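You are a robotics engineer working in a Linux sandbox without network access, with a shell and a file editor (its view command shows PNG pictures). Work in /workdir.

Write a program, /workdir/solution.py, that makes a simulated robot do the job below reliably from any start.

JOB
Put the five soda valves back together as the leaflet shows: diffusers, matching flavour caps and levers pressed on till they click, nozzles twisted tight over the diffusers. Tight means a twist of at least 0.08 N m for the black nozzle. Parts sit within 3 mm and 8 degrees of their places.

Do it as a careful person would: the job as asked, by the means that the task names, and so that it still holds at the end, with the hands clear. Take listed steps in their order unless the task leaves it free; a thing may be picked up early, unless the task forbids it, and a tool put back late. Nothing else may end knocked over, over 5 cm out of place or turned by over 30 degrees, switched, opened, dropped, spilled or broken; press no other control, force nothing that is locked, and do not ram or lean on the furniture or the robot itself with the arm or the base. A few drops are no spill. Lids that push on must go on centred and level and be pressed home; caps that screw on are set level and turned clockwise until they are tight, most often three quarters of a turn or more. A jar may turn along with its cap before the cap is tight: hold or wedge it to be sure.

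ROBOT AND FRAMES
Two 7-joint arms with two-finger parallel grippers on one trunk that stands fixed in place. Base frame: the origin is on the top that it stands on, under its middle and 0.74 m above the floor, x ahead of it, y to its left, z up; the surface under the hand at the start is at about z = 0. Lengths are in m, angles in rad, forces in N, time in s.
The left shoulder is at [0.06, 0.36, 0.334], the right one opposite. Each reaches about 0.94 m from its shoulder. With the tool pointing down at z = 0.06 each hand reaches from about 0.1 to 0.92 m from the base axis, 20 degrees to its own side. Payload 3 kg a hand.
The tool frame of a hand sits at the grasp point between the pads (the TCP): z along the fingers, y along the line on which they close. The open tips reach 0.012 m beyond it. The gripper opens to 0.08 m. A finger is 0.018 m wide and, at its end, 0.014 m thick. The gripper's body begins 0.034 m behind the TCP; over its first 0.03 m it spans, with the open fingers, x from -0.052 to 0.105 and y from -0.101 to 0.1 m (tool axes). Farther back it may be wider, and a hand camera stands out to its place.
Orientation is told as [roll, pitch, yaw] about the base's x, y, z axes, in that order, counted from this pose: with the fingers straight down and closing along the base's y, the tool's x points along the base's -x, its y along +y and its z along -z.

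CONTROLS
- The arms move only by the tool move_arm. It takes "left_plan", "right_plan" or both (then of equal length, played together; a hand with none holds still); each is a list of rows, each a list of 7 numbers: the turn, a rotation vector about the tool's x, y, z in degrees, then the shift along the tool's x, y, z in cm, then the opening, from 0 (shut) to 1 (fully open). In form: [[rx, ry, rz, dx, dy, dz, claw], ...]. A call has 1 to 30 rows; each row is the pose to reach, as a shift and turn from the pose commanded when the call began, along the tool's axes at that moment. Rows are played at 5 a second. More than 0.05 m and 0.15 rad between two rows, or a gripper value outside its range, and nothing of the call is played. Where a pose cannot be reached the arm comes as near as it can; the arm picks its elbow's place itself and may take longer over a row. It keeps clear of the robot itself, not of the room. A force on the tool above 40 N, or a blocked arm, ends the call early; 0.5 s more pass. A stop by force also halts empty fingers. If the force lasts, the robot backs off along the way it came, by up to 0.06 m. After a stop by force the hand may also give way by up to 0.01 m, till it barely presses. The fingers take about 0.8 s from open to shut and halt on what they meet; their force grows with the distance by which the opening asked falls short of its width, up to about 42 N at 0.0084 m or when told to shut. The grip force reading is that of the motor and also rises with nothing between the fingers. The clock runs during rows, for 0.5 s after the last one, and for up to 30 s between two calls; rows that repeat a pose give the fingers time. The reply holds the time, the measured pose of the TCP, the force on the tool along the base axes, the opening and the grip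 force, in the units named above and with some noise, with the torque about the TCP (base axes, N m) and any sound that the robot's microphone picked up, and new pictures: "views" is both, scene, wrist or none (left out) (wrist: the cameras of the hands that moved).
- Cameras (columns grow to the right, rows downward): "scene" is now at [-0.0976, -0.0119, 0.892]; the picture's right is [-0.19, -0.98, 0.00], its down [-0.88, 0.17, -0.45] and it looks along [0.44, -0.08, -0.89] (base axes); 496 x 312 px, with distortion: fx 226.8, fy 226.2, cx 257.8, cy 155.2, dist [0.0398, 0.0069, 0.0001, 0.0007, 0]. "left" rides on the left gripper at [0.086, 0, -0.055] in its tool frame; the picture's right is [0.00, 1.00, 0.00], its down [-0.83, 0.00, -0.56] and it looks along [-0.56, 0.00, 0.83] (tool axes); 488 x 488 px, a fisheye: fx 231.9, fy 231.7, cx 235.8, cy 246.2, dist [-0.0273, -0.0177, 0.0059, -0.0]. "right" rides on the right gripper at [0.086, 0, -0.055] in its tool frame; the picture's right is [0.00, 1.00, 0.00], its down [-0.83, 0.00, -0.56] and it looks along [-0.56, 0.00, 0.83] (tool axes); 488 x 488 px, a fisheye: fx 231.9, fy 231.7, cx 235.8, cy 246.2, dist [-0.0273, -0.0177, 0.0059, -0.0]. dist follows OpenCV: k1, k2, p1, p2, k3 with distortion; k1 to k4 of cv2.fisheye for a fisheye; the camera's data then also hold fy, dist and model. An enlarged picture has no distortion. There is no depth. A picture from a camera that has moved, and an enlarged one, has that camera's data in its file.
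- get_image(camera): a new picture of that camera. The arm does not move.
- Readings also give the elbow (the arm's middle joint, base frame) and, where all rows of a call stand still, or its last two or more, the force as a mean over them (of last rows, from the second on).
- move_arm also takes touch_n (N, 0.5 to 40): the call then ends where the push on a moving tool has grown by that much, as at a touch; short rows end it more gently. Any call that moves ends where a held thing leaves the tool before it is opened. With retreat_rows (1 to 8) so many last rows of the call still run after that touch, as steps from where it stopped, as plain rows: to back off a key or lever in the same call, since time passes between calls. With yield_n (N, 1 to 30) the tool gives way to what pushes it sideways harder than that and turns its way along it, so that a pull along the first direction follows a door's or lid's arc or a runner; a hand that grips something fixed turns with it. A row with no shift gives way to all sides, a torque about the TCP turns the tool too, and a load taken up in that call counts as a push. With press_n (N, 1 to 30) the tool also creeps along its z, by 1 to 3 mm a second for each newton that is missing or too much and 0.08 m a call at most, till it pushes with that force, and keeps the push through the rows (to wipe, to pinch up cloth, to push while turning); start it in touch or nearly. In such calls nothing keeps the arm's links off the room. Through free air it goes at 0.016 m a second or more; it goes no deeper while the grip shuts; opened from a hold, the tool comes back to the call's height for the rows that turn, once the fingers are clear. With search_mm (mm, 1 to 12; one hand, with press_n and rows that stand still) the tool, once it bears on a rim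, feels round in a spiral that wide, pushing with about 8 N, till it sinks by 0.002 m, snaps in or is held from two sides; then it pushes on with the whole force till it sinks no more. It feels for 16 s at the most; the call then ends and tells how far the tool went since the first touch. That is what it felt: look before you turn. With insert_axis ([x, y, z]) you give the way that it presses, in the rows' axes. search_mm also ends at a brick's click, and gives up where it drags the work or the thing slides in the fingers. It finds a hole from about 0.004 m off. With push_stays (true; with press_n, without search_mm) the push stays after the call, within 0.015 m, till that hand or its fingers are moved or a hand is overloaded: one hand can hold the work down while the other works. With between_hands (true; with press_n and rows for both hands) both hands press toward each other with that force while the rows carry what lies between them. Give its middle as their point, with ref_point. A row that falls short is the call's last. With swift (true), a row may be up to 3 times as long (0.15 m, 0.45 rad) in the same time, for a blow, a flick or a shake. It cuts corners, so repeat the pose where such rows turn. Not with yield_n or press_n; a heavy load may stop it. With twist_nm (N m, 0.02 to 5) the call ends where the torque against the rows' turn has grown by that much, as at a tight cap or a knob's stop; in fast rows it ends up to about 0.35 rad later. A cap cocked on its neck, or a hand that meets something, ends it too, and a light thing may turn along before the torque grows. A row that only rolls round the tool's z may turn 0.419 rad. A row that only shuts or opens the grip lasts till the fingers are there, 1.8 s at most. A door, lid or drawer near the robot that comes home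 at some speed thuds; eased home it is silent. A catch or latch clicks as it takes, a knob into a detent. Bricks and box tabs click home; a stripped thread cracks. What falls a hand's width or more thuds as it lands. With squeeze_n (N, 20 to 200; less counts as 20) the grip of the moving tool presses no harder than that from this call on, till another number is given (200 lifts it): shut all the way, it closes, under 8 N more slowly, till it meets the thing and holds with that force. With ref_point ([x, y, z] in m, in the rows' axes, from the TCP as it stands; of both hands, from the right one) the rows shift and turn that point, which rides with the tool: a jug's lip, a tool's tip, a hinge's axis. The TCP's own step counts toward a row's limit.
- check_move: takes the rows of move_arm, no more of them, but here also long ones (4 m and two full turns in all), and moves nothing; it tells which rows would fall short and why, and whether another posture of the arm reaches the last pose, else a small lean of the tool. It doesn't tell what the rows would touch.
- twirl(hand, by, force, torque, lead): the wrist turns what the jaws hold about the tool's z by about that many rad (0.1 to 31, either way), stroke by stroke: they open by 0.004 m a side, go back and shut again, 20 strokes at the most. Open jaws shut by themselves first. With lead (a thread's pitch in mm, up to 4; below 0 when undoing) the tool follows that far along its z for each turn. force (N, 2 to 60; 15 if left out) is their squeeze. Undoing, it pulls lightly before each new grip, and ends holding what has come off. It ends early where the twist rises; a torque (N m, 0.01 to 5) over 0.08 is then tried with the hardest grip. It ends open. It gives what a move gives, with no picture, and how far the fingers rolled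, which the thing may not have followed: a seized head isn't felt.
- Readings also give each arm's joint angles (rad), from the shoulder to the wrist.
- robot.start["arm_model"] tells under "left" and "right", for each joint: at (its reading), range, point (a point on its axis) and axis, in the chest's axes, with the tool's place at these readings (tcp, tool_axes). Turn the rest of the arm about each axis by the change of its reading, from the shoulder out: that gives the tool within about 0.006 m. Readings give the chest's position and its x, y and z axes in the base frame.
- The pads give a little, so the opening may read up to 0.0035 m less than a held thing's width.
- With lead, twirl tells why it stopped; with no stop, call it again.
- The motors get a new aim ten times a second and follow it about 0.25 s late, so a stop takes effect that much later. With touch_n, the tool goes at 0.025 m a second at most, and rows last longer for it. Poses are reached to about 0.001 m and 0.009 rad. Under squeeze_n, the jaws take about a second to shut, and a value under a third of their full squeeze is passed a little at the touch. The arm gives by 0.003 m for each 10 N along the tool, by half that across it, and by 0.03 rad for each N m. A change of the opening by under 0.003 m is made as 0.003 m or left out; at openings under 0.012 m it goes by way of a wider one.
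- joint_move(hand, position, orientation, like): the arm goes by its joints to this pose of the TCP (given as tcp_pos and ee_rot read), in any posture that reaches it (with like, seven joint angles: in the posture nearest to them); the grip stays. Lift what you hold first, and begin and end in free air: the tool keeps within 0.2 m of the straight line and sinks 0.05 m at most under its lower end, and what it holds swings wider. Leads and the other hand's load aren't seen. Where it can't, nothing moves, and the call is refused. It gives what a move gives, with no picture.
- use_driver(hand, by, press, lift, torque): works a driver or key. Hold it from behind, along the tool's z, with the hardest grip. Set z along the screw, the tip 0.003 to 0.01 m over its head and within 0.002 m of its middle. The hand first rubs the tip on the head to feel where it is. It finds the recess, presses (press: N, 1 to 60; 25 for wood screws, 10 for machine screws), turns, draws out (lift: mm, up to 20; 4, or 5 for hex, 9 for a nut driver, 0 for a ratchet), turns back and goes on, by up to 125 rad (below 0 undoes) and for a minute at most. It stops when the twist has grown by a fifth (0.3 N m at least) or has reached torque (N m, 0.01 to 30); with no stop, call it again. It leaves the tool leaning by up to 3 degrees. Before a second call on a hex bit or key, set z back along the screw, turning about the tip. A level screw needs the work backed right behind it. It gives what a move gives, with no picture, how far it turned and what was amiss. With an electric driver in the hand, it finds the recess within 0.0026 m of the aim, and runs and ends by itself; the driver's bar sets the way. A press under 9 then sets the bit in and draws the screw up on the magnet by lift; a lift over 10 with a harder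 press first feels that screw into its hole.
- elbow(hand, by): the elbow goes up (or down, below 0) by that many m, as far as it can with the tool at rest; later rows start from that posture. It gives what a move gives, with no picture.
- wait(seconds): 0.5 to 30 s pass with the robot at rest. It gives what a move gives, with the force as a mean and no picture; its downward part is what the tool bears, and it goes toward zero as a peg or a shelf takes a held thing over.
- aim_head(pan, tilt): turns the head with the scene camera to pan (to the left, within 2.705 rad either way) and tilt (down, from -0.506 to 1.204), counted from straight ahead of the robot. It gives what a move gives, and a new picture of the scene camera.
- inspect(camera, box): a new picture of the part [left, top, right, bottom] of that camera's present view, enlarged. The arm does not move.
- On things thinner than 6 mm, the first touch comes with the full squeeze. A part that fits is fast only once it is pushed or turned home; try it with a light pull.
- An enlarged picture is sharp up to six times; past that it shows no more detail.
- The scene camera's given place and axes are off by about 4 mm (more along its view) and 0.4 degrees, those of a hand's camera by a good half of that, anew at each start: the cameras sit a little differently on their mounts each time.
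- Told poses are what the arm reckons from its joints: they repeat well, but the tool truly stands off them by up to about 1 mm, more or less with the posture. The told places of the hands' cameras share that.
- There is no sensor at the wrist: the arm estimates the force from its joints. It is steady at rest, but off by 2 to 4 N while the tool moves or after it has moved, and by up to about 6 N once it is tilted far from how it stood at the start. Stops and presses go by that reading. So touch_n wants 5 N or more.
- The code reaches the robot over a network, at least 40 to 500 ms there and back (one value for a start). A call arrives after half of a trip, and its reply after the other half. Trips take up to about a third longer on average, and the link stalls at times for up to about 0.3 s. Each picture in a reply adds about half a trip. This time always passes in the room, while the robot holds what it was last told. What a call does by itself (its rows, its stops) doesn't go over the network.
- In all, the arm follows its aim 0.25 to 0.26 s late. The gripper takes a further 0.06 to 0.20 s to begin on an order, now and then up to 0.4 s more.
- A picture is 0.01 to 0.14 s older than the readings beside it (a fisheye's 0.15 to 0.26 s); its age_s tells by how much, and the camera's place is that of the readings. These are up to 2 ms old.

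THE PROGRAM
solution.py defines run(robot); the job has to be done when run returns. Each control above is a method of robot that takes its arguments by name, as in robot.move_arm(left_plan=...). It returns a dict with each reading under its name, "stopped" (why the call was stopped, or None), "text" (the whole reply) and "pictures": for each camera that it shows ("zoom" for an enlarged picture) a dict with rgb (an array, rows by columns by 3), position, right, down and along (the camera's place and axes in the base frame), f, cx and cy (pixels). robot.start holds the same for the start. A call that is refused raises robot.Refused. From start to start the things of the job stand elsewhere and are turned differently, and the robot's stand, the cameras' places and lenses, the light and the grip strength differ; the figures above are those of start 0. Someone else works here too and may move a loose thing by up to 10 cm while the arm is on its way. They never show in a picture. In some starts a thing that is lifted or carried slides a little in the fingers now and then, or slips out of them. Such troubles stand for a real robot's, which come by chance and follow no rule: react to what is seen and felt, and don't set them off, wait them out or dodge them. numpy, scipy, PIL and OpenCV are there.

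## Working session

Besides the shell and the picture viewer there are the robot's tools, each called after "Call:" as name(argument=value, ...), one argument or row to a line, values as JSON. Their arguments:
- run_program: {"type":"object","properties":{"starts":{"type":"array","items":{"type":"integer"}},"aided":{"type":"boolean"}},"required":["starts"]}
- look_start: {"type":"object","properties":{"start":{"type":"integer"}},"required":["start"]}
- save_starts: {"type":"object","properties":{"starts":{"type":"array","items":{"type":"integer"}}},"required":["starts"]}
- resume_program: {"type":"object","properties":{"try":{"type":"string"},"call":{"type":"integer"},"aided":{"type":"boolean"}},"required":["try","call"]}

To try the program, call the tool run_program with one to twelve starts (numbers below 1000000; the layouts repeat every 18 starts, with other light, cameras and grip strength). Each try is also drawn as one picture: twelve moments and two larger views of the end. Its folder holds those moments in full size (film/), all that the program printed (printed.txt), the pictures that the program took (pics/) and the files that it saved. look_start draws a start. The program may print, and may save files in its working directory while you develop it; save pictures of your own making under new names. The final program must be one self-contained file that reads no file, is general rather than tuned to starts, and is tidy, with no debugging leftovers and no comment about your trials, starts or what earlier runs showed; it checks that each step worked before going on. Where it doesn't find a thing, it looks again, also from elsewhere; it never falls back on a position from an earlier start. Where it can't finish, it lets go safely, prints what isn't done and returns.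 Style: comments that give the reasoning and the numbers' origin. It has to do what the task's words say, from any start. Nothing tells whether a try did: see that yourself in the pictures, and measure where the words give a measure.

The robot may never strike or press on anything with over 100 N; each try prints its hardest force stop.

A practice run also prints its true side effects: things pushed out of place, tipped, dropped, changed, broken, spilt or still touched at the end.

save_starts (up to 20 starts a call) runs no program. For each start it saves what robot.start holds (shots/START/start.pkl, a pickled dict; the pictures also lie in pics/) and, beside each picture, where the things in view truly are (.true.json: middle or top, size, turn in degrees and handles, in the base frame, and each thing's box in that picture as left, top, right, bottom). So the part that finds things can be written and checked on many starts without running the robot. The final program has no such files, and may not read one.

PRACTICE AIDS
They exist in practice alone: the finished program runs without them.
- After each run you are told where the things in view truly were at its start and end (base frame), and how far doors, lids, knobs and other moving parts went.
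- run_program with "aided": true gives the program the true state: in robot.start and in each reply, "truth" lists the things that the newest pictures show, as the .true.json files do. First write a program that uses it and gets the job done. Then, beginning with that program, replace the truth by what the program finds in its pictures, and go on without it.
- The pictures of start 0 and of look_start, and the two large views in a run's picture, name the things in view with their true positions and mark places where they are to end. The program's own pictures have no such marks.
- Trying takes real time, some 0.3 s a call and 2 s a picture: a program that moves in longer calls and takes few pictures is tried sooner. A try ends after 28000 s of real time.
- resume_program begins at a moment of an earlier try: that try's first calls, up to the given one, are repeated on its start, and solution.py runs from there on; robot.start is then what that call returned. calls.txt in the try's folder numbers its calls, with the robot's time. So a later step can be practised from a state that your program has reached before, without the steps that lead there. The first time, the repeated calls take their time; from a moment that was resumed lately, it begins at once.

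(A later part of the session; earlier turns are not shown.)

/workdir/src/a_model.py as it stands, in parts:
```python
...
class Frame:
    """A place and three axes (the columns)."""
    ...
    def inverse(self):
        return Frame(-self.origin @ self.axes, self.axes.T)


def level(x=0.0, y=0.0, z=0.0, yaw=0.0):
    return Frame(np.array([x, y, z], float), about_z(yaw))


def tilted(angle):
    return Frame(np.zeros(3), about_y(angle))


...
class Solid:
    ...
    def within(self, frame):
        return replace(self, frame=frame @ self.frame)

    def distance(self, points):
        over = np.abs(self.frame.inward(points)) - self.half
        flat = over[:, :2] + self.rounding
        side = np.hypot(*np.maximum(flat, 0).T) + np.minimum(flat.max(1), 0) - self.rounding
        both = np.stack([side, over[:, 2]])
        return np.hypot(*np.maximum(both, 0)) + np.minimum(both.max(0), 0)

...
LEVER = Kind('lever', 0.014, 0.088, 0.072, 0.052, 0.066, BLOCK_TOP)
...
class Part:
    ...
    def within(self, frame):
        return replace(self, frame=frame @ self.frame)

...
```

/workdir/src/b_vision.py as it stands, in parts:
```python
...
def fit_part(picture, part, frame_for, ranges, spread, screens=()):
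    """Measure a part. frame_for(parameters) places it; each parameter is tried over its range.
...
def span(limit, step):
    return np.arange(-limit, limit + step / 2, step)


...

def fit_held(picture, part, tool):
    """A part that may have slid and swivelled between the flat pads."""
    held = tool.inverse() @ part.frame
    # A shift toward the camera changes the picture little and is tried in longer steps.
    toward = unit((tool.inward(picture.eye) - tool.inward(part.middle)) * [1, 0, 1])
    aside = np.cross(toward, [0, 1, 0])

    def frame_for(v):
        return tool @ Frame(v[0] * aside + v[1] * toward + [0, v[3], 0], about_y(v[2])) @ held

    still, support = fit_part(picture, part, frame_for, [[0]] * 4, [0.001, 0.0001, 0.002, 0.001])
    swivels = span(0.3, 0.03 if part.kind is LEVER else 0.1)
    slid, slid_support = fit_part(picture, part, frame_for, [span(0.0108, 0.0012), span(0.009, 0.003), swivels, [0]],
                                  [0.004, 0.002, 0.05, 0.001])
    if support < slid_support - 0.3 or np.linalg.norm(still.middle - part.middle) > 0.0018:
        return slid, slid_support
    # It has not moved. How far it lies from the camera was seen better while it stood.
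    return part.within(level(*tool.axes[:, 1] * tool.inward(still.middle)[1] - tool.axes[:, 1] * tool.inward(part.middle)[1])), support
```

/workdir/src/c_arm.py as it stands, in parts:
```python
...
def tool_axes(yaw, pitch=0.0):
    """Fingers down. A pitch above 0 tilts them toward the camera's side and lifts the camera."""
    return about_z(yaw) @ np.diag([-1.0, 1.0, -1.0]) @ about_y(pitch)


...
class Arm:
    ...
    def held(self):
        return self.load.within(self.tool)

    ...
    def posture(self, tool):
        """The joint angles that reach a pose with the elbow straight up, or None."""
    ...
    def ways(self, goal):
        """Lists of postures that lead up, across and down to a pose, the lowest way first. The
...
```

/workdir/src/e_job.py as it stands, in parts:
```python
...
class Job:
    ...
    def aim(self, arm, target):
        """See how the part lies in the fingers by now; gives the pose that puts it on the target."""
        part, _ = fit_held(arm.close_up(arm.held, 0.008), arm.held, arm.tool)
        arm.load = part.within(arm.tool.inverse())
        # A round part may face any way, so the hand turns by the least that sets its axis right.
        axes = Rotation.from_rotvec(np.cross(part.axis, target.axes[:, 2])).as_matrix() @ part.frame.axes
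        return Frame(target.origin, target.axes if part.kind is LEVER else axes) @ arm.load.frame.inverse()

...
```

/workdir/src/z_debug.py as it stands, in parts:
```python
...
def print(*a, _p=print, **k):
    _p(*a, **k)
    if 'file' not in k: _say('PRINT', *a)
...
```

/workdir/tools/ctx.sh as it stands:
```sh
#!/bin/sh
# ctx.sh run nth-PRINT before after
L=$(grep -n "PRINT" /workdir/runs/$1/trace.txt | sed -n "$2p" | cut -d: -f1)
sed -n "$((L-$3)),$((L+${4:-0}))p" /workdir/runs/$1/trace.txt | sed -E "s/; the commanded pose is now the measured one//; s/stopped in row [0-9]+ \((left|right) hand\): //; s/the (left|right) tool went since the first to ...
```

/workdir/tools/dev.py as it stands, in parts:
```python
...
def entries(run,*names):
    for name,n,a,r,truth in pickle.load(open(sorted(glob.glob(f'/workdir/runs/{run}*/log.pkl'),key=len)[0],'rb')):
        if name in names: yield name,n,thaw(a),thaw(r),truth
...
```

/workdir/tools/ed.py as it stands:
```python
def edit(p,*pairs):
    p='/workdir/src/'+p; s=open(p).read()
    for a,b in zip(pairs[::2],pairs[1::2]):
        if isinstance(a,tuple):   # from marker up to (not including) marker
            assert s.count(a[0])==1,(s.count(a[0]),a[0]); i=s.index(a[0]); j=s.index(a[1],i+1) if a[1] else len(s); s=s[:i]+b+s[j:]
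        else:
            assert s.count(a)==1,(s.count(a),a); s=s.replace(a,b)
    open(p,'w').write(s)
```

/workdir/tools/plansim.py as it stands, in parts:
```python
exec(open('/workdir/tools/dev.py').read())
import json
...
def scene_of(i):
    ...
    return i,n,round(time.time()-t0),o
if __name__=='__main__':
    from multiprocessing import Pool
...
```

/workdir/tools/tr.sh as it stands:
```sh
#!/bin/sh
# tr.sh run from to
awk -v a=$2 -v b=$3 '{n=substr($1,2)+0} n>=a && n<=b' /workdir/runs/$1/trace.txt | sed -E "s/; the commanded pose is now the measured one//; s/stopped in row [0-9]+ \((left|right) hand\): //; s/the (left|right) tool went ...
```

View /tmp/a.png

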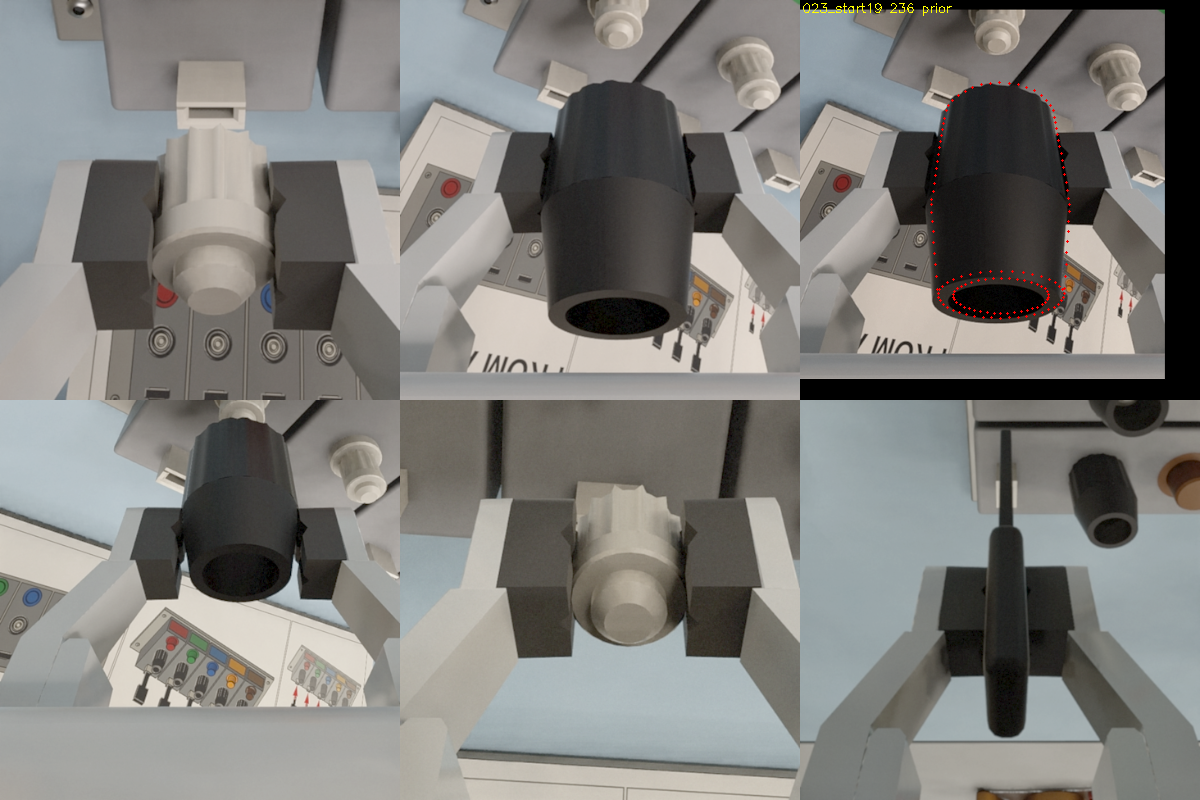

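```bash
cd /workdir; cat > tools/held.py <<'E'
exec(open('/workdir/tools/dev.py').read())
def data(run):
    for name,n,a,r,truth in entries(run,'fit_held'):
        pic,part,tool=a
        T=[t for t in truth or [] if t['name'].endswith(part.kind.name)]
        t=min(T,key=lambda t:np.linalg.norm(part.middle-t['centre']),default=None)
        d=(t['centre']-part.middle) if t else np.zeros(3)
        if np.linalg.norm(d)>.03: d=d*0
        yield n,pic,part,tool,d
def hyp(pic,part,tool):
    across=tool.axes[:,1]; ways=np.array([-part.axis,np.cross(across,part.axis),across])
    ff=lambda v: level(*v@ways)@part.frame
    o=[]
    for sl,sp in ((span(.0012,.0012),.0015),(np.arange(-.0036,.026,.0012),.01)):
        s,sup=fit_part(pic,part,ff,[sl,span(.0012,.0012),[0]],[sp,.001,.001]); o+=[*ways@(s.middle-part.middle)*1000,sup]
    return o
def work(run):
    R=[]
    for n,pic,part,tool,d in data(run):
        pitch=np.degrees(np.arcsin(tool.axes[2,0]))
        R.append((run,n,part.kind.name,pitch,-d[2]*1000,hyp(pic,part,tool),hyp(pic,part.within(level(z=.007)),tool)))
    return R
if __name__=='__main__':
    from multiprocessing import Pool
    runs=[os.path.basename(os.path.dirname(r)) for p in sys.argv[1].split() for r in sorted(glob.glob(f'/workdir/runs/{p}*/log.pkl'))]
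    pickle.dump(sum(Pool(2).map(work,runs),[]),open('/tmp/held.pkl','wb'))
E
time OMP_NUM_THREADS=1 python3 tools/held.py "016 021 023"; cat > /tmp/s.py <<'E'
import pickle,numpy as np
np.set_printoptions(precision=2,suppress=True,linewidth=200)
R=pickle.load(open('/tmp/held.pkl','rb'))
for k in ('diffuser','nozzle','cap','lever'):
    S=[r for r in R if r[2]==k and abs(r[4])<1.5]; A=np.array([r[5] for r in S]); B=np.array([r[6] for r in S])
    print(k,len(S))
    for q in (0,5,50,95,100): print('  ',q,np.percentile(A,q,axis=0),np.percentile(B,q,axis=0))
for r in R:
    if abs(r[4])>1.5 or abs(r[5][4])>2.2 or abs(r[6][4]-7)>2.2: print(r[0],r[1],r[2],round(r[3]),round(r[4],1),np.array(r[5]),np.array(r[6]))
E
python3 /tmp/s.py
```

```text
diffuser 99
   0 [-1.4  -0.49 -0.77  0.54 -1.63 -0.39 -0.95  0.46] [-1.98 -1.74 -0.39  0.32  4.95 -0.77 -0.79  0.52]
   5 [-0.44 -0.06 -0.61  0.56 -0.67 -0.   -0.55  0.56] [-1.38 -0.93 -0.24  0.37  6.58  0.05 -0.66  0.58]
   50 [0.33 0.96 0.04 0.64 0.28 0.91 0.03 0.63] [ 0.95  0.65 -0.01  0.45  7.4   1.08  0.04  0.64]
   95 [1.31 1.78 0.53 0.72 1.86 1.81 0.51 0.72] [2.45 1.49 0.31 0.54 8.88 1.86 0.5  0.72]
   100 [2.02 2.25 0.76 0.73 5.75 2.21 0.76 0.73] [ 4.23  2.02  0.46  0.58 11.68  2.2   0.75  0.75]
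nozzle 84
   0 [-1.13 -1.75 -0.9   0.59 -2.95 -2.23 -0.9   0.48] [-2.22 -2.06 -0.66  0.33  5.94 -1.86 -0.93  0.65]
   5 [-0.84 -0.75 -0.7   0.75 -0.91 -0.93 -0.51  0.55] [-1.79 -1.64 -0.41  0.4   6.14 -0.76 -0.68  0.75]
   50 [-0.26  0.14  0.13  0.85 -0.21  0.07  0.    0.82] [-0.05 -0.5   0.05  0.52  6.75  0.13  0.12  0.85]
   95 [0.34 0.81 0.81 0.89 0.79 0.95 0.67 0.89] [1.65 1.57 0.45 0.62 7.32 0.94 0.83 0.9 ]
   100 [0.68 1.28 0.91 0.91 2.4  1.78 0.88 0.9 ] [3.05 2.73 0.7  0.64 7.74 1.4  0.92 0.91]
cap 67
   0 [-1.91 -2.18 -0.57  0.68 -3.24 -2.17 -0.46  0.49] [-1.8  -1.43 -0.44  0.3   5.07 -2.   -0.55  0.68]
   5 [-1.07 -1.35 -0.46  0.71 -1.84 -1.28 -0.35  0.52] [-1.37 -1.13 -0.24  0.34  5.87 -1.38 -0.47  0.7 ]
   50 [-0.2  -0.2   0.09  0.78 -0.09  0.    0.07  0.77] [ 1.32  0.17  0.01  0.44  6.76 -0.26  0.1   0.79]
   95 [1.02 0.98 0.62 0.9  3.2  1.41 0.58 0.9 ] [2.79 1.4  0.25 0.59 8.38 1.01 0.66 0.9 ]
   100 [ 1.58  1.52  0.99  0.98 16.04  1.62  0.78  1.  ] [ 7.24  1.83  0.47  0.87 17.38  1.48  0.95  1.  ]
lever 54
   0 [-2.7  -1.62 -0.43  0.55 -4.05 -3.23 -0.75  0.56] [-2.19 -3.83 -0.32  0.35  2.98 -3.53 -0.65  0.63]
   5 [-1.94 -1.09 -0.35  0.63 -3.46 -2.42 -0.42  0.64] [-1.68 -3.2  -0.28  0.41  3.72 -2.93 -0.31  0.65]
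   50 [0.22 0.35 0.17 0.73 0.13 0.16 0.16 0.72] [ 0.98 -0.83  0.06  0.5   7.24  0.2   0.17  0.74]
   95 [0.83 1.45 0.54 0.85 0.91 1.74 0.58 0.85] [3.95 1.04 0.51 0.62 7.81 1.57 0.56 0.86]
   100 [0.96 3.09 0.79 0.92 9.27 3.41 0.76 0.86] [5.08 2.67 0.62 0.7  7.95 3.06 0.78 0.92]
016_start11 349 nozzle 8 -0.5 [-0.49 -0.49  0.91  0.8  -2.95 -2.23  0.24  0.51] [-0.7   1.79  0.33  0.44  6.47 -0.56  0.92  0.81]
016_start11 518 cap 0 -0.3 [-0.59 -0.31  0.38  0.72 -2.21  0.1   0.17  0.56] [-0.07  0.45 -0.11  0.43  6.34 -0.39  0.32  0.74]
016_start11 629 lever 0 0.0 [0.54 0.35 0.13 0.73 9.27 3.41 0.04 0.64] [-0.29  0.17  0.01  0.47  7.6   0.42  0.15  0.74]
016_start15 249 diffuser 32 -0.3 [0.93 0.26 0.28 0.69 2.81 1.4  0.29 0.65] [ 1.56 -1.06  0.09  0.58  9.91  1.49  0.29  0.67]
016_start15 278 nozzle 0 -0.5 [-0.2  -0.38  0.75  0.88  2.21  1.78  0.09  0.59] [ 3.05  2.73 -0.04  0.63  6.77 -0.4   0.75  0.91]
016_start15 553 cap 8 -1.6 [ 1.12 -0.48 -0.13  0.45 -4.33  1.06 -0.19  0.55] [ 2.67  1.13 -0.18  0.58  3.02  1.52 -0.2   0.6 ]
016_start15 691 lever 0 0.0 [-1.53  0.33  0.24  0.72 -2.23 -1.4   0.1   0.69] [ 0.98 -2.41 -0.1   0.6   4.85 -1.39  0.09  0.69]
016_start3 162 diffuser 8 -0.4 [0.65 0.91 0.74 0.61 5.75 1.   0.6  0.46] [1.12 0.93 0.45 0.41 7.89 1.21 0.75 0.61]
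016_start4 102 diffuser 0 1.8 [ 0.04 -1.09  0.04  0.6   1.61  0.38  0.13  0.59] [ 0.7   0.36 -0.16  0.42  8.64  0.37  0.11  0.58]
016_start4 109 diffuser -1 1.7 [2.08 0.98 0.02 0.59 2.31 1.36 0.05 0.63] [1.08 0.76 0.11 0.43 9.34 1.34 0.13 0.6 ]
016_start4 406 cap 0 2.6 [ 1.79 -1.01  0.47  0.78  1.99 -0.75  0.39  0.77] [-0.34  1.44  0.12  0.45  9.12 -0.6   0.46  0.76]
021_start18 654 lever 0 0.0 [ 0.16  0.61  0.1   0.71 -4.01 -2.16  0.32  0.72] [ 2.14 -2.55  0.26  0.43  7.24  0.74  0.12  0.69]
021_start25 667 lever 0 0.0 [ 0.23  0.34  0.05  0.66 -4.05 -3.04 -0.21  0.75] [ 1.9  -1.29 -0.13  0.52  2.98 -3.03 -0.21  0.77]
021_start30 614 lever 0 -0.0 [-1.28  0.03 -0.36  0.71 -2.5  -1.55 -0.45  0.7 ] [-1.62 -1.16 -0.16  0.53  7.07 -0.12 -0.3   0.66]
021_start33 580 lever 0 0.0 [-2.18 -0.77  0.44  0.69 -3.4  -1.93  0.47  0.73] [-0.12 -3.41  0.31  0.49  6.7  -0.02  0.34  0.72]
021_start33 631 lever 0 0.0 [-0.42 -1.15  0.68  0.68 -0.43 -1.16  0.68  0.68] [ 1.18 -3.25  0.62  0.43  4.58 -1.13  0.78  0.75]
021_start33 657 lever 0 0.0 [-1.66 -0.07  0.41  0.69 -2.55 -1.27  0.46  0.71] [ 1.18 -2.67  0.23  0.46  6.9   0.37  0.29  0.76]
023_start19 245 nozzle -13 7.1 [-0.16  0.7  -0.09  0.47  0.38 -0.29 -0.09  0.76] [-0.66 -0.21 -0.06  0.36  7.33  0.06 -0.09  0.72]
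023_start19 651 lever 0 0.0 [ 0.45  0.38 -0.43  0.55 -3.24 -2.21 -0.75  0.7 ] [ 0.09  0.3  -0.25  0.43  3.12 -2.86 -0.65  0.63]
023_start19 679 lever 0 -0.2 [-1.79 -1.22 -0.35  0.61 -3.39 -2.82 -0.44  0.68] [ 1.24 -0.36 -0.26  0.42  3.67 -2.88 -0.43  0.71]
023_start24 174 diffuser 0 -0.3 [-0.21  0.42 -0.14  0.69 -0.21  0.4  -0.14  0.7 ] [-1.24  0.9  -0.02  0.48 11.68  1.32 -0.08  0.57]
023_start24 513 cap 40 0.3 [ 0.64 -0.1   0.07  0.88  3.75  0.36  0.08  0.77] [ 1.87 -0.92  0.04  0.59  7.66 -0.06  0.05  0.9 ]
023_start24 649 lever 0 -0.1 [ 0.06  0.7   0.42  0.71 -1.46 -3.23  0.34  0.69] [ 0.54 -0.45  0.21  0.41  3.75 -1.24  0.21  0.68]
023_start26 251 nozzle 0 20.1 [ 1.35  0.73 -0.19  0.41 20.47 -0.04 -0.7   0.76] [ 1.19 -0.83 -0.53  0.53  1.3  -0.7  -0.08  0.46]
023_start27 146 diffuser 32 -0.3 [2.02 1.39 0.15 0.64 2.73 1.81 0.18 0.63] [ 1.32 -1.   -0.    0.49  9.74  1.84  0.14  0.67]
023_start27 398 cap 0 -0.5 [-0.27  0.21  0.74  0.8  14.93 -0.49  0.63  0.52] [1.16 0.66 0.19 0.42 6.74 0.23 0.71 0.82]
023_start27 447 cap 8 -0.2 [ 0.2   0.79  0.2   0.82 -3.24 -1.84  0.13  0.5 ] [ 0.54 -0.93  0.02  0.38  7.15  0.76  0.1   0.78]
023_start41 392 cap 0 -0.4 [-0.69 -0.45 -0.06  0.74 16.04  0.36 -0.18  0.65] [ 1.44 -1.1   0.13  0.47  6.26 -0.49 -0.09  0.7 ]
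023_start48 256 cap 56 -0.1 [ 0.77 -0.66  0.09  0.98 10.47 -0.89 -0.02  1.  ] [ 0.36  0.43 -0.11  0.58 17.38 -0.85 -0.03  1.  ]
023_start48 426 cap 0 -0.4 [-0.9  -0.88 -0.49  0.74 -2.29 -0.16 -0.36  0.52] [-1.32  0.3  -0.3   0.34  6.18 -0.77 -0.5   0.76]
023_start48 588 lever 0 -0.1 [ 0.76  0.75 -0.1   0.74  5.07 -0.13  0.06  0.68] [ 0.67 -1.57 -0.28  0.59  7.03  0.59 -0.06  0.71]
023_start48 645 lever 0 -0.7 [-2.7  -1.06  0.52  0.69 -3.57 -1.82  0.58  0.7 ] [ 0.45 -2.81  0.57  0.54  4.06 -1.69  0.55  0.7 ]
023_start68 359 nozzle 8 0.2 [-0.35 -0.05 -0.65  0.83  2.4   1.2  -0.01  0.54] [-1.14 -0.91 -0.54  0.56  6.64 -0.04 -0.66  0.83]
real	0m44.025s
user	1m18.401s
sys	0m0.487s
```

```bash
cd /workdir/tools && python3 - <<'E'
from ed import edit
edit('b_vision.py',
("def fit_held(", None),
'''def fit_held(picture, part, tool):
    """A part that may have slid down between the flat pads or, if long, swivelled between them."""
    across = tool.axes[:, 1]
    ways = np.array([-part.axis, np.cross(across, part.axis), across])

    def frame_for(v):
        return tool @ tilted(v[3]) @ tool.inverse() @ level(*v[:3] @ ways) @ part.frame

    def attempt(slides, swivels):
        spread = [0.0015 + max(slides), 0.001, 0.001, 0.001 + max(swivels)]
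        seen, support = fit_part(picture, part, frame_for, [slides, span(0.0012, 0.0012), [0], swivels], spread)
        swivel = np.arcsin(np.cross(part.axis, seen.axis) @ across)
        slide, _, off_centre = ways @ (seen.frame.origin - frame_for(np.r_[0, 0, 0, swivel]).origin)
        return support, np.r_[slide, 0, off_centre, swivel]

    # From here, slides under 0.0025 and swivels under 0.04 cannot be told from small errors in
    # the part's distance, which was seen better while it stood.
    support, values = attempt([0], [0])
    results = [(support + 0.05, values * [0, 0, 1, 0])]
    moves = [attempt(middle + span(0.0036, 0.0012), [0]) for middle in (0.006, 0.014, 0.022)]
    results += [(share, moved) for share, moved in moves if moved[0] > 0.0025]
    if part.kind is LEVER:
        share, moved = attempt([0], span(0.24, 0.02))
        results += [(share - 0.1, moved * [0, 0, 1, 1])] * bool(abs(moved[3]) > 0.04)
    support, values = max(results, key=lambda result: result[0])
    return replace(part, frame=frame_for(values)), support
''')
E
cd ..; python3 - <<'E'
s=open('tools/held.py').read()
i=s.index('def hyp'); j=s.index('def work')
s=s[:i]+'''def hyp(pic,part,tool):
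    s,sup=fit_held(pic,part,tool); return [(part.middle-s.middle)[2]*1000,np.cross(part.axis,s.axis)@tool.axes[:,1],sup]
'''+s[j:]
s=s.replace("hyp(pic,part.within(level(z=.007)),tool)","hyp(pic,part.within(level(z=.007)),tool),hyp(pic,part.within(tool@tilted(.1*(-1)**n)@tool.inverse()),tool) if part.kind is LEVER else [0,-.1*(-1)**n,0]")
open('tools/held.py','w').write(s)
E
OMP_NUM_THREADS=1 python3 tools/held.py "016 021 023"; cat > /tmp/s.py <<'E'
import pickle,numpy as np
np.set_printoptions(precision=2,suppress=True,linewidth=200)
R=pickle.load(open('/tmp/held.pkl','rb'))
for k in ('diffuser','nozzle','cap','lever'):
    S=[r for r in R if r[2]==k and abs(r[4])<1.5]; A=np.array([r[5]+r[6]+[r[7][0],r[7][1]*(-1)**r[1],r[7][2]] for r in S])
    print(k,len(S))
    for q in (0,10,50,90,100): print('  ',q,np.percentile(A,q,axis=0))
for r in R:
    if abs(r[4])>1.5 or abs(r[5][0])>2.2 or abs(r[5][1])>.01 or abs(r[6][0]-7)>2.5: print(r[0],r[1],r[2],round(r[3]),round(r[4],1),np.array(r[5]),np.array(r[6]))
E
python3 /tmp/s.py
```

```text
diffuser 99
   0 [-0.   -0.    0.59  5.01 -0.    0.53  0.   -0.1   0.  ]
   10 [-0.   -0.    0.62  6.75 -0.    0.58  0.   -0.1   0.  ]
   50 [ 0.    0.    0.67  7.4  -0.    0.65  0.   -0.1   0.  ]
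   90 [ 0.    0.    0.75  8.53  0.    0.71  0.   -0.1   0.  ]
   100 [ 0.    0.    0.79 10.97  0.    0.74  0.   -0.1   0.  ]
nozzle 84
   0 [-0.   -0.    0.56  5.94 -0.    0.64  0.   -0.1   0.  ]
   10 [-0.   -0.    0.81  6.29 -0.    0.78  0.   -0.1   0.  ]
   50 [ 0.   -0.    0.9   6.75  0.    0.85  0.   -0.1   0.  ]
   90 [ 0.    0.    0.94  7.2   0.    0.89  0.   -0.1   0.  ]
   100 [ 4.35  0.    0.96  7.73  0.    0.91  0.   -0.1   0.  ]
cap 67
   0 [-0.   -0.    0.64  0.   -0.    0.68  0.   -0.1   0.  ]
   10 [-0.   -0.    0.77  5.99 -0.    0.73  0.   -0.1   0.  ]
   50 [ 0.    0.    0.83  6.79 -0.    0.8   0.   -0.1   0.  ]
   90 [ 0.    0.    0.94  8.   -0.    0.89  0.   -0.1   0.  ]
   100 [ 0.    0.    1.03 17.42  0.    1.    0.   -0.1   0.  ]
lever 54
   0 [-0.53 -0.2   0.62  2.98 -0.    0.63 -0.08 -0.22  0.65]
   10 [-0.   -0.    0.7   4.66 -0.    0.67 -0.   -0.1   0.68]
   50 [ 0.    0.    0.77  7.27  0.    0.74  0.   -0.    0.73]
   90 [0.   0.   0.89 7.7  0.   0.83 0.1  0.   0.82]
   100 [0.   0.06 0.97 7.96 0.   0.92 0.16 0.   0.9 ]
016_start15 249 diffuser 32 -0.3 [-0.   0.   0.7] [ 9.72 -0.    0.68]
016_start15 553 cap 8 -1.6 [0.  0.  0.5] [3.04 0.   0.6 ]
016_start15 590 lever 0 -0.0 [-0.53 -0.2   0.72] [6.94 0.   0.66]
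016_start4 102 diffuser 0 1.8 [0.   0.   0.63] [ 8.94 -0.    0.64]
016_start4 109 diffuser -1 1.7 [-0.   -0.    0.61] [9.86 0.   0.64]
016_start4 134 diffuser 8 -0.2 [-0.   -0.    0.66] [10.97  0.    0.59]
016_start4 406 cap 0 2.6 [ 0.   -0.    0.64] [ 9.1  -0.    0.78]
021_start23 192 diffuser 8 -0.2 [-0.    0.    0.65] [10.84 -0.    0.61]
021_start25 667 lever 0 0.0 [0.   0.   0.72] [ 2.98 -0.    0.77]
021_start33 251 nozzle 0 -0.4 [ 4.35 -0.    0.56] [6.09 0.   0.84]
023_start19 245 nozzle -13 7.1 [6.79 0.   0.53] [13.71  0.    0.51]
023_start19 651 lever 0 0.0 [-0.02  0.05  0.62] [3.12 0.   0.63]
023_start19 679 lever 0 -0.2 [ 0.   -0.    0.64] [3.67 0.   0.72]
023_start24 649 lever 0 -0.1 [ 0.   -0.    0.74] [3.75 0.   0.69]
023_start26 251 nozzle 0 20.1 [20.48 -0.    0.77] [27.18 -0.    0.51]
023_start27 632 lever 0 0.3 [-0.03  0.06  0.72] [6.85 0.   0.68]
023_start41 472 cap 48 0.0 [ 0.   -0.    0.95] [ 0.   -0.    0.88]
023_start41 671 lever 0 -0.5 [-0.04  0.05  0.74] [5.76 0.   0.67]
023_start48 256 cap 56 -0.1 [-0.    0.    1.03] [17.42  0.    1.  ]
023_start48 645 lever 0 -0.7 [ 0.   -0.    0.71] [ 4.07 -0.    0.71]
```

```bash
cd /workdir/tools && python3 - <<'E'
from ed import edit
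edit('b_vision.py',
("def fit_held(", None),
'''def fit_held(picture, part, tool):
    """A part that may have slid down between the pads."""
    across, nearby = tool.axes[:, 1], span(0.0012, 0.0012)
    ways = np.array([-part.axis, np.cross(across, part.axis), across])

    def attempt(slides):
        seen, support = fit_part(picture, part, lambda v: level(*v @ ways) @ part.frame,
                                 [slides, nearby, 0.7 * nearby], [0.001 + max(slides), 0.001, 0.001])
        return support, ways @ (seen.middle - part.middle)

    # From here, a slide under 0.0025 cannot be told from a small error in the part's distance.
    # That distance was seen better while the part stood, so it is kept.
    support, shift = attempt(nearby)
    results = [(support + 0.05, shift * [0, 0, 1])]
    for middle in (0.006, 0.014, 0.022):
        support, shift = attempt(middle + span(0.0036, 0.0012))
        if shift[0] > 0.0025:
            results.append((support, shift * [1, 0, 1]))
    support, shift = max(results, key=lambda result: result[0])
    return part.within(level(*shift @ ways)), support
''')
E
cd ..; OMP_NUM_THREADS=1 python3 tools/held.py "016 021 023"; python3 /tmp/s.py | cut -c1-100 | grep -v "^   [19]0 "
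cat > /tmp/l.py <<'E'
exec(open('/workdir/tools/plansim.py').read().split("def sim")[0])
_,arms=scene_of(4)
for r in np.arange(.27,.4,.01):
    a=arms[1]; print(round(r,2),[ (lambda q: q is not None and round(q[3],2))(a.posture(Frame(a.shoulder*[1,1,0]+[r,0,z],tool_axes(0)))) for z in (.018,.048,.072,.102,.137,.17)])
E
python3 /tmp/l.py | sed 's/np.float64//g'
```

```text
diffuser 99
   0 [-0.01  0.    0.61 -0.    0.    0.56  0.   -0.1   0.  ]
   50 [ 0.    0.    0.71  7.31  0.    0.66  0.   -0.1   0.  ]
   100 [ 0.    0.    0.8  12.13  0.    0.79  0.   -0.1   0.  ]
nozzle 84
   0 [-0.    0.    0.77  0.    0.    0.58  0.   -0.1   0.  ]
   50 [ 0.    0.    0.9   6.74  0.    0.85  0.   -0.1   0.  ]
   100 [ 0.    0.    0.96  7.73  0.    0.91  0.   -0.1   0.  ]
cap 67
   0 [-0.01  0.    0.74  0.    0.    0.66  0.   -0.1   0.  ]
   50 [ 0.    0.    0.87  6.82  0.    0.83  0.   -0.1   0.  ]
   100 [ 0.    0.    1.02 17.42  0.    1.    0.   -0.1   0.  ]
lever 54
   0 [-0.    0.    0.71 -0.    0.    0.66 -0.    0.    0.66]
   50 [ 0.    0.    0.8   7.24  0.    0.75  0.   -0.    0.77]
   100 [ 0.    0.    0.97 15.58  0.    0.93  0.    0.    0.9 ]
016_start15 553 cap 8 -1.6 [0.   0.   0.51] [0.  0.  0.6]
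016_start3 208 diffuser 40 -0.5 [0.   0.   0.77] [10.22  0.    0.68]
016_start4 102 diffuser 0 1.8 [0.   0.   0.63] [8.64 0.   0.58]
016_start4 109 diffuser -1 1.7 [-0.    0.    0.56] [9.86 0.   0.63]
016_start4 406 cap 0 2.6 [0.   0.   0.81] [9.15 0.   0.76]
016_start5 79 diffuser 0 -0.5 [0.   0.   0.69] [-0.    0.    0.56]
021_start18 629 lever 0 0.0 [0.  0.  0.8] [0.   0.   0.84]
021_start23 163 diffuser 40 -0.2 [-0.    0.    0.79] [-0.    0.    0.79]
021_start23 192 diffuser 8 -0.2 [-0.    0.    0.64] [-0.    0.    0.67]
021_start25 386 nozzle -16 0.1 [0.   0.   0.79] [0.   0.   0.58]
021_start30 562 lever 0 -0.1 [0.   0.   0.79] [15.58  0.    0.74]
023_start19 245 nozzle -13 7.1 [6.67 0.   0.71] [13.6  0.   0.7]
023_start19 651 lever 0 0.0 [0.  0.  0.8] [3.93 0.   0.7 ]
023_start19 679 lever 0 -0.2 [0.   0.   0.76] [3.67 0.   0.72]
023_start24 513 cap 40 0.3 [-0.    0.    0.93] [11.14  0.    0.75]
023_start24 593 lever 0 -0.4 [-0.    0.    0.85] [-0.   0.   0.7]
023_start26 115 diffuser 8 0.3 [0.   0.   0.65] [12.13  0.    0.57]
023_start26 251 nozzle 0 20.1 [20.45  0.    0.78] [-0.   0.   0.6]
023_start27 579 lever 0 0.2 [0.   0.   0.75] [0.   0.   0.68]
023_start41 472 cap 48 0.0 [0.   0.   0.93] [0.   0.   0.91]
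023_start48 256 cap 56 -0.1 [-0.    0.    1.02] [17.42  0.    1.  ]
023_start48 645 lever 0 -0.7 [0.   0.   0.79] [4.08 0.   0.71]
0.27 [False, False, False, False, False, False]
0.28 [False, False, False, False, False, False]
0.29 [False, False, False, False, False, False]
0.3 [False, False, False, False, False, False]
0.31 [False, False, False, (3.0), (3.01), (3.0)]
0.32 [False, False, False, (2.97), (2.98), (2.97)]
0.33 [False, False, False, (2.94), (2.95), (2.93)]
0.34 [False, False, False, (2.91), (2.92), (2.9)]
0.35 [False, False, False, (2.88), (2.88), (2.87)]
0.36 [False, False, False, (2.85), (2.85), (2.84)]
0.37 [False, False, (2.81), (2.82), (2.82), (2.81)]
0.38 [False, False, (2.78), (2.79), (2.79), (2.78)]
0.39 [False, False, (2.75), (2.76), (2.76), (2.75)]
```

```bash
cd /workdir; tools/ctx.sh 023_start68 1 9 0; echo; W=220 tools/ctx.sh 023_start41 1 7 0;  grep -n "plan\|PRINT" runs/023_start41/trace.txt | sed -n '14,22p' | cut -c1-170; echo; W=170 tools/tr.sh 023_start68 64 92 | grep -v "find_\|locate"
```

```text
[144 233s] plan white diffuser [ 0.176 -0.186] left valve 3 to [ 0.3151 -0.1618  0.056 ] grips 11 pitch 8 cost 2.32 8.0s
[145 241s] . move_ l  [0.3153 -0.3659 0.1317] [-0.002 0.002 0.089] [-0.5 0.3 -0.4] 0.0281 j3 -0.023  
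[146 245s] . joint l  [0.2546 -0.2875 0.1228] [0.011 0.079 -0.145] [1.4 0.5 1.2] 0.0281 j3 0.021  
[147 248s] . joint l  [0.1971 -0.1653 0.1082] [0.002 0.14 -0.349] [0.3 0.3 1.1] 0.0281 j3 0.005  
[149 251s] . move_ l {'touch_n': 12} [0.1803 -0.1877 0.0799] [0.002 0.14 -0.349] [-0.3 1.8 0.6] 0.0281 j3 0.021  
[151 251s] fit_standing white diffuser [ 0.1776 -0.1862  0.011 ] sup 0.90 moved [ 1.6 -0.2  0. ] axis [0. 0. 1.] vs truth [ 0.6 -0.2  0. ] tilt 0 white diffuser 0.1s
[152 253s] . move_ l  [0.1776 -0.186 0.0461] [-0.002 0.138 -0.349] [-2.1 -0.3 0.6] 0.0281 j3 0.031  
[153 255s] . move_ l {'touch_n': 12} [0.1775 -0.1866 0.016] [-0.002 0.138 -0.349] [-0.6 2.2 1.1] 0.0281 j3 0.038  
[154 256s] . move_ l  [0.1775 -0.1866 0.0161] [-0.002 0.138 -0.349] [-0.6 2.1 1.0] 0.0 j3 0.038  
[154 256s] PRINT Looking again: the fingers missed the white diffuser

[460 826s] fit_standing red cap [ 0.1909 -0.2943  0.0085] sup 1.00 moved [-1.1  1.7  0. ] axis [0. 0. 1.] vs truth [-0.1 -0.3 -0.5] tilt 0 red flavour cap 0.2s
[461 828s] . move_ l  [0.1908 -0.2941 0.0514] [-0.002 0.833 0.527] [-3.0 -1.4 1.0] 0.0342 j3 0.052  
[462 830s] . move_ l {'touch_n': 12} [0.1914 -0.2947 0.0225] [0.006 0.841 0.522] [-1.5 -2.2 0.1] 0.0342 j3 0.065  
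[463 831s] . move_ l  [0.1911 -0.2948 0.0226] [0.006 0.841 0.522] [-1.7 -2.0 -0.2] 0.0226 j3 0.065  
[464 832s] . move_ l  [0.2134 -0.2818 0.0757] [0.006 0.841 0.522] [-0.1 -2.6 -0.6] 0.0226 j3 0.047  
[465 834s] . joint l  [0.2134 -0.2812 0.24] [0.004 0.841 0.522] [-0.9 -0.7 -0.6] 0.0226 j3 0.038  
[465 834s] REFUSED joint_move [0.32529496473959807 -0.2369930942040896 0.24007074998388236] it found no way there; nothing moved
[465 834s] PRINT Looking again: the left arm does not get there
364:[450 808s] plan red cap [ 0.192 -0.296] left valve 0 to [ 0.3147 -0.2651  0.05  ] grips 2 pitch 48 cost 15.61 5.2s
378:[465 834s] PRINT Looking again: the left arm does not get there
396:[486 861s] plan red cap [0.402 0.288] left valve 0 to [ 0.3147 -0.2651  0.05  ] grips 11 pitch 8 cost 2.13 5.3s
417:[510 902s] plan None 13.3s
418:[510 902s] PRINT Looking again: no cap is in view and in reach
428:[521 928s] plan brown cap [ 0.438 -0.36 ] right valve 4 to [0.3129 0.0069 0.05  ] grips 2 pitch 16 cost 6.01 2.6s
451:[547 970s] plan black lever [ 0.4264 -0.5252] right valve 0 to [ 0.4187 -0.2644  0.05  ] grips 1 pitch 0 cost 0.90 0.3s
475:[574 1020s] plan black lever [ 0.4296 -0.4052] right valve 1 to [ 0.4182 -0.1964  0.05  ] grips 1 pitch 0 cost 0.90 0.2s
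500:[602 1058s] plan black lever [ 0.4888 -0.4368] right valve 2 to [ 0.4178 -0.1284  0.05  ] grips 1 pitch 0 cost 0.90 0.1s

[66 71s] plan brown cap [ 0.41 -0.44] right valve None to [0.61 0.15 0.  ] grips 1 pitch 24 cost 4.37 43.8s
[67 90s] . move_ r  [0.3097 -0.3606 0.6204] [0.0 0.385 0.0] [0.5 -0.3 -0.4] 0.034 j3 0.0  
[68 92s] . joint r  [0.4789 -0.4892 0.3563] [-0.386 0.461 0.365] [0.2 -1.8 2.0] 0.034 j3 -0.026  
[69 94s] . joint r  [0.4099 -0.4253 0.0796] [-0.005 0.422 1.569] [-0.5 -0.9 1.9] 0.034 j3 -0.077  
[72 95s] fit_standing brown cap [ 0.4108 -0.4399  0.0085] sup 0.85 moved [0.8 0.1 0. ] axis [0. 0. 1.] vs truth [-0.2  0.1 -0.5] tilt 0 brown flavour cap 0.3s
[73 96s] . move_ r  [0.4108 -0.4402 0.0476] [0.005 0.421 1.573] [0.1 -0.7 1.2] 0.034 j3 -0.04  
[74 98s] . move_ r {'touch_n': 12} [0.4106 -0.4392 0.0172] [0.005 0.414 1.573] [-0.7 -0.7 0.6] 0.034 j3 -0.061  
[75 99s] . move_ r  [0.4105 -0.4392 0.0172] [-0.005 0.412 1.567] [-0.8 -0.4 1.1] 0.0226 j3 -0.065  
[76 101s] . move_ r  [0.4104 -0.4248 0.0793] [-0.004 0.414 1.569] [0.3 -0.1 2.1] 0.0226 j3 0.002  
[77 104s] . joint r  [0.4101 -0.4248 0.4199] [-0.007 0.412 1.567] [1.4 -1.4 0.2] 0.0226 j3 -0.023  
[78 107s] . joint r  [0.5844 -0.1921 0.4868] [-0.002 0.419 1.827] [0.0 -1.8 1.7] 0.0226 j3 0.035  
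[79 109s] . joint r  [0.5664 0.128 0.4204] [0.004 0.421 2.091] [-0.7 -0.4 0.5] 0.0226 j3 0.054  
[80 110s] . joint r  [0.602 0.1625 0.0797] [-0.005 0.421 2.098] [-0.3 -0.6 1.0] 0.0226 j3 0.012  
[83 112s] fit_held brown cap [0.6023 0.1618 0.0705] sup 0.77 moved [0.1 0.1 0. ] axis [-0. -0.  1.] vs truth [-0.7  0.8 -0.5] tilt 1 brown flavour cap 0.2s
[84 115s] . move_ r {'touch_n': 12} [0.6097 0.1514 0.0471] [0.005 0.417 2.1] [-1.2 -1.0 1.6] 0.0226 j3 0.01  
[85 117s] . move_ r {'touch_n': 12} [0.6097 0.1509 0.0257] [-0.002 0.421 2.096] [-0.2 -1.1 1.7] 0.0226 j3 0.005  
[86 119s] . move_ r {'press_n': 6} [0.6102 0.1509 0.0171] [-0.003 0.421 2.096] [-0.8 -1.5 7.2] 0.0226 j3 0.003  
[87 120s] . move_ r  [0.6101 0.1509 0.017] [-0.002 0.42 2.098] [-0.4 0.0 1.6] 0.0335 j3 0.003  
[88 122s] . move_ r  [0.6027 0.1626 0.0762] [-0.002 0.42 2.098] [-0.7 -0.8 1.6] 0.0335 j3 0.016  
[88 122s] plan orange cap [ 0.206 -0.33 ] left valve None to [0.52 0.27 0.  ] grips 2 pitch -10 cost 32.83 27.2s
[89 138s] . joint r  [0.6023 0.163 0.2402] [-0.004 0.419 2.098] [-0.5 -1.1 1.5] 0.0335 j3 0.033  
[90 140s] . joint r  [0.603 0.1629 0.2403] [-0.386 0.162 0.913] [0.0 0.2 1.4] 0.0335 j3 -0.04  
[91 143s] . joint r  [0.5766 -0.1689 0.5036] [-0.208 0.263 0.374] [0.2 -1.2 1.3] 0.0335 j3 -0.028  
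[92 145s] . joint r  [0.31 -0.3593 0.6204] [0.002 0.382 -0.002] [1.0 -1.0 0.2] 0.0335 j3 -0.002  
```

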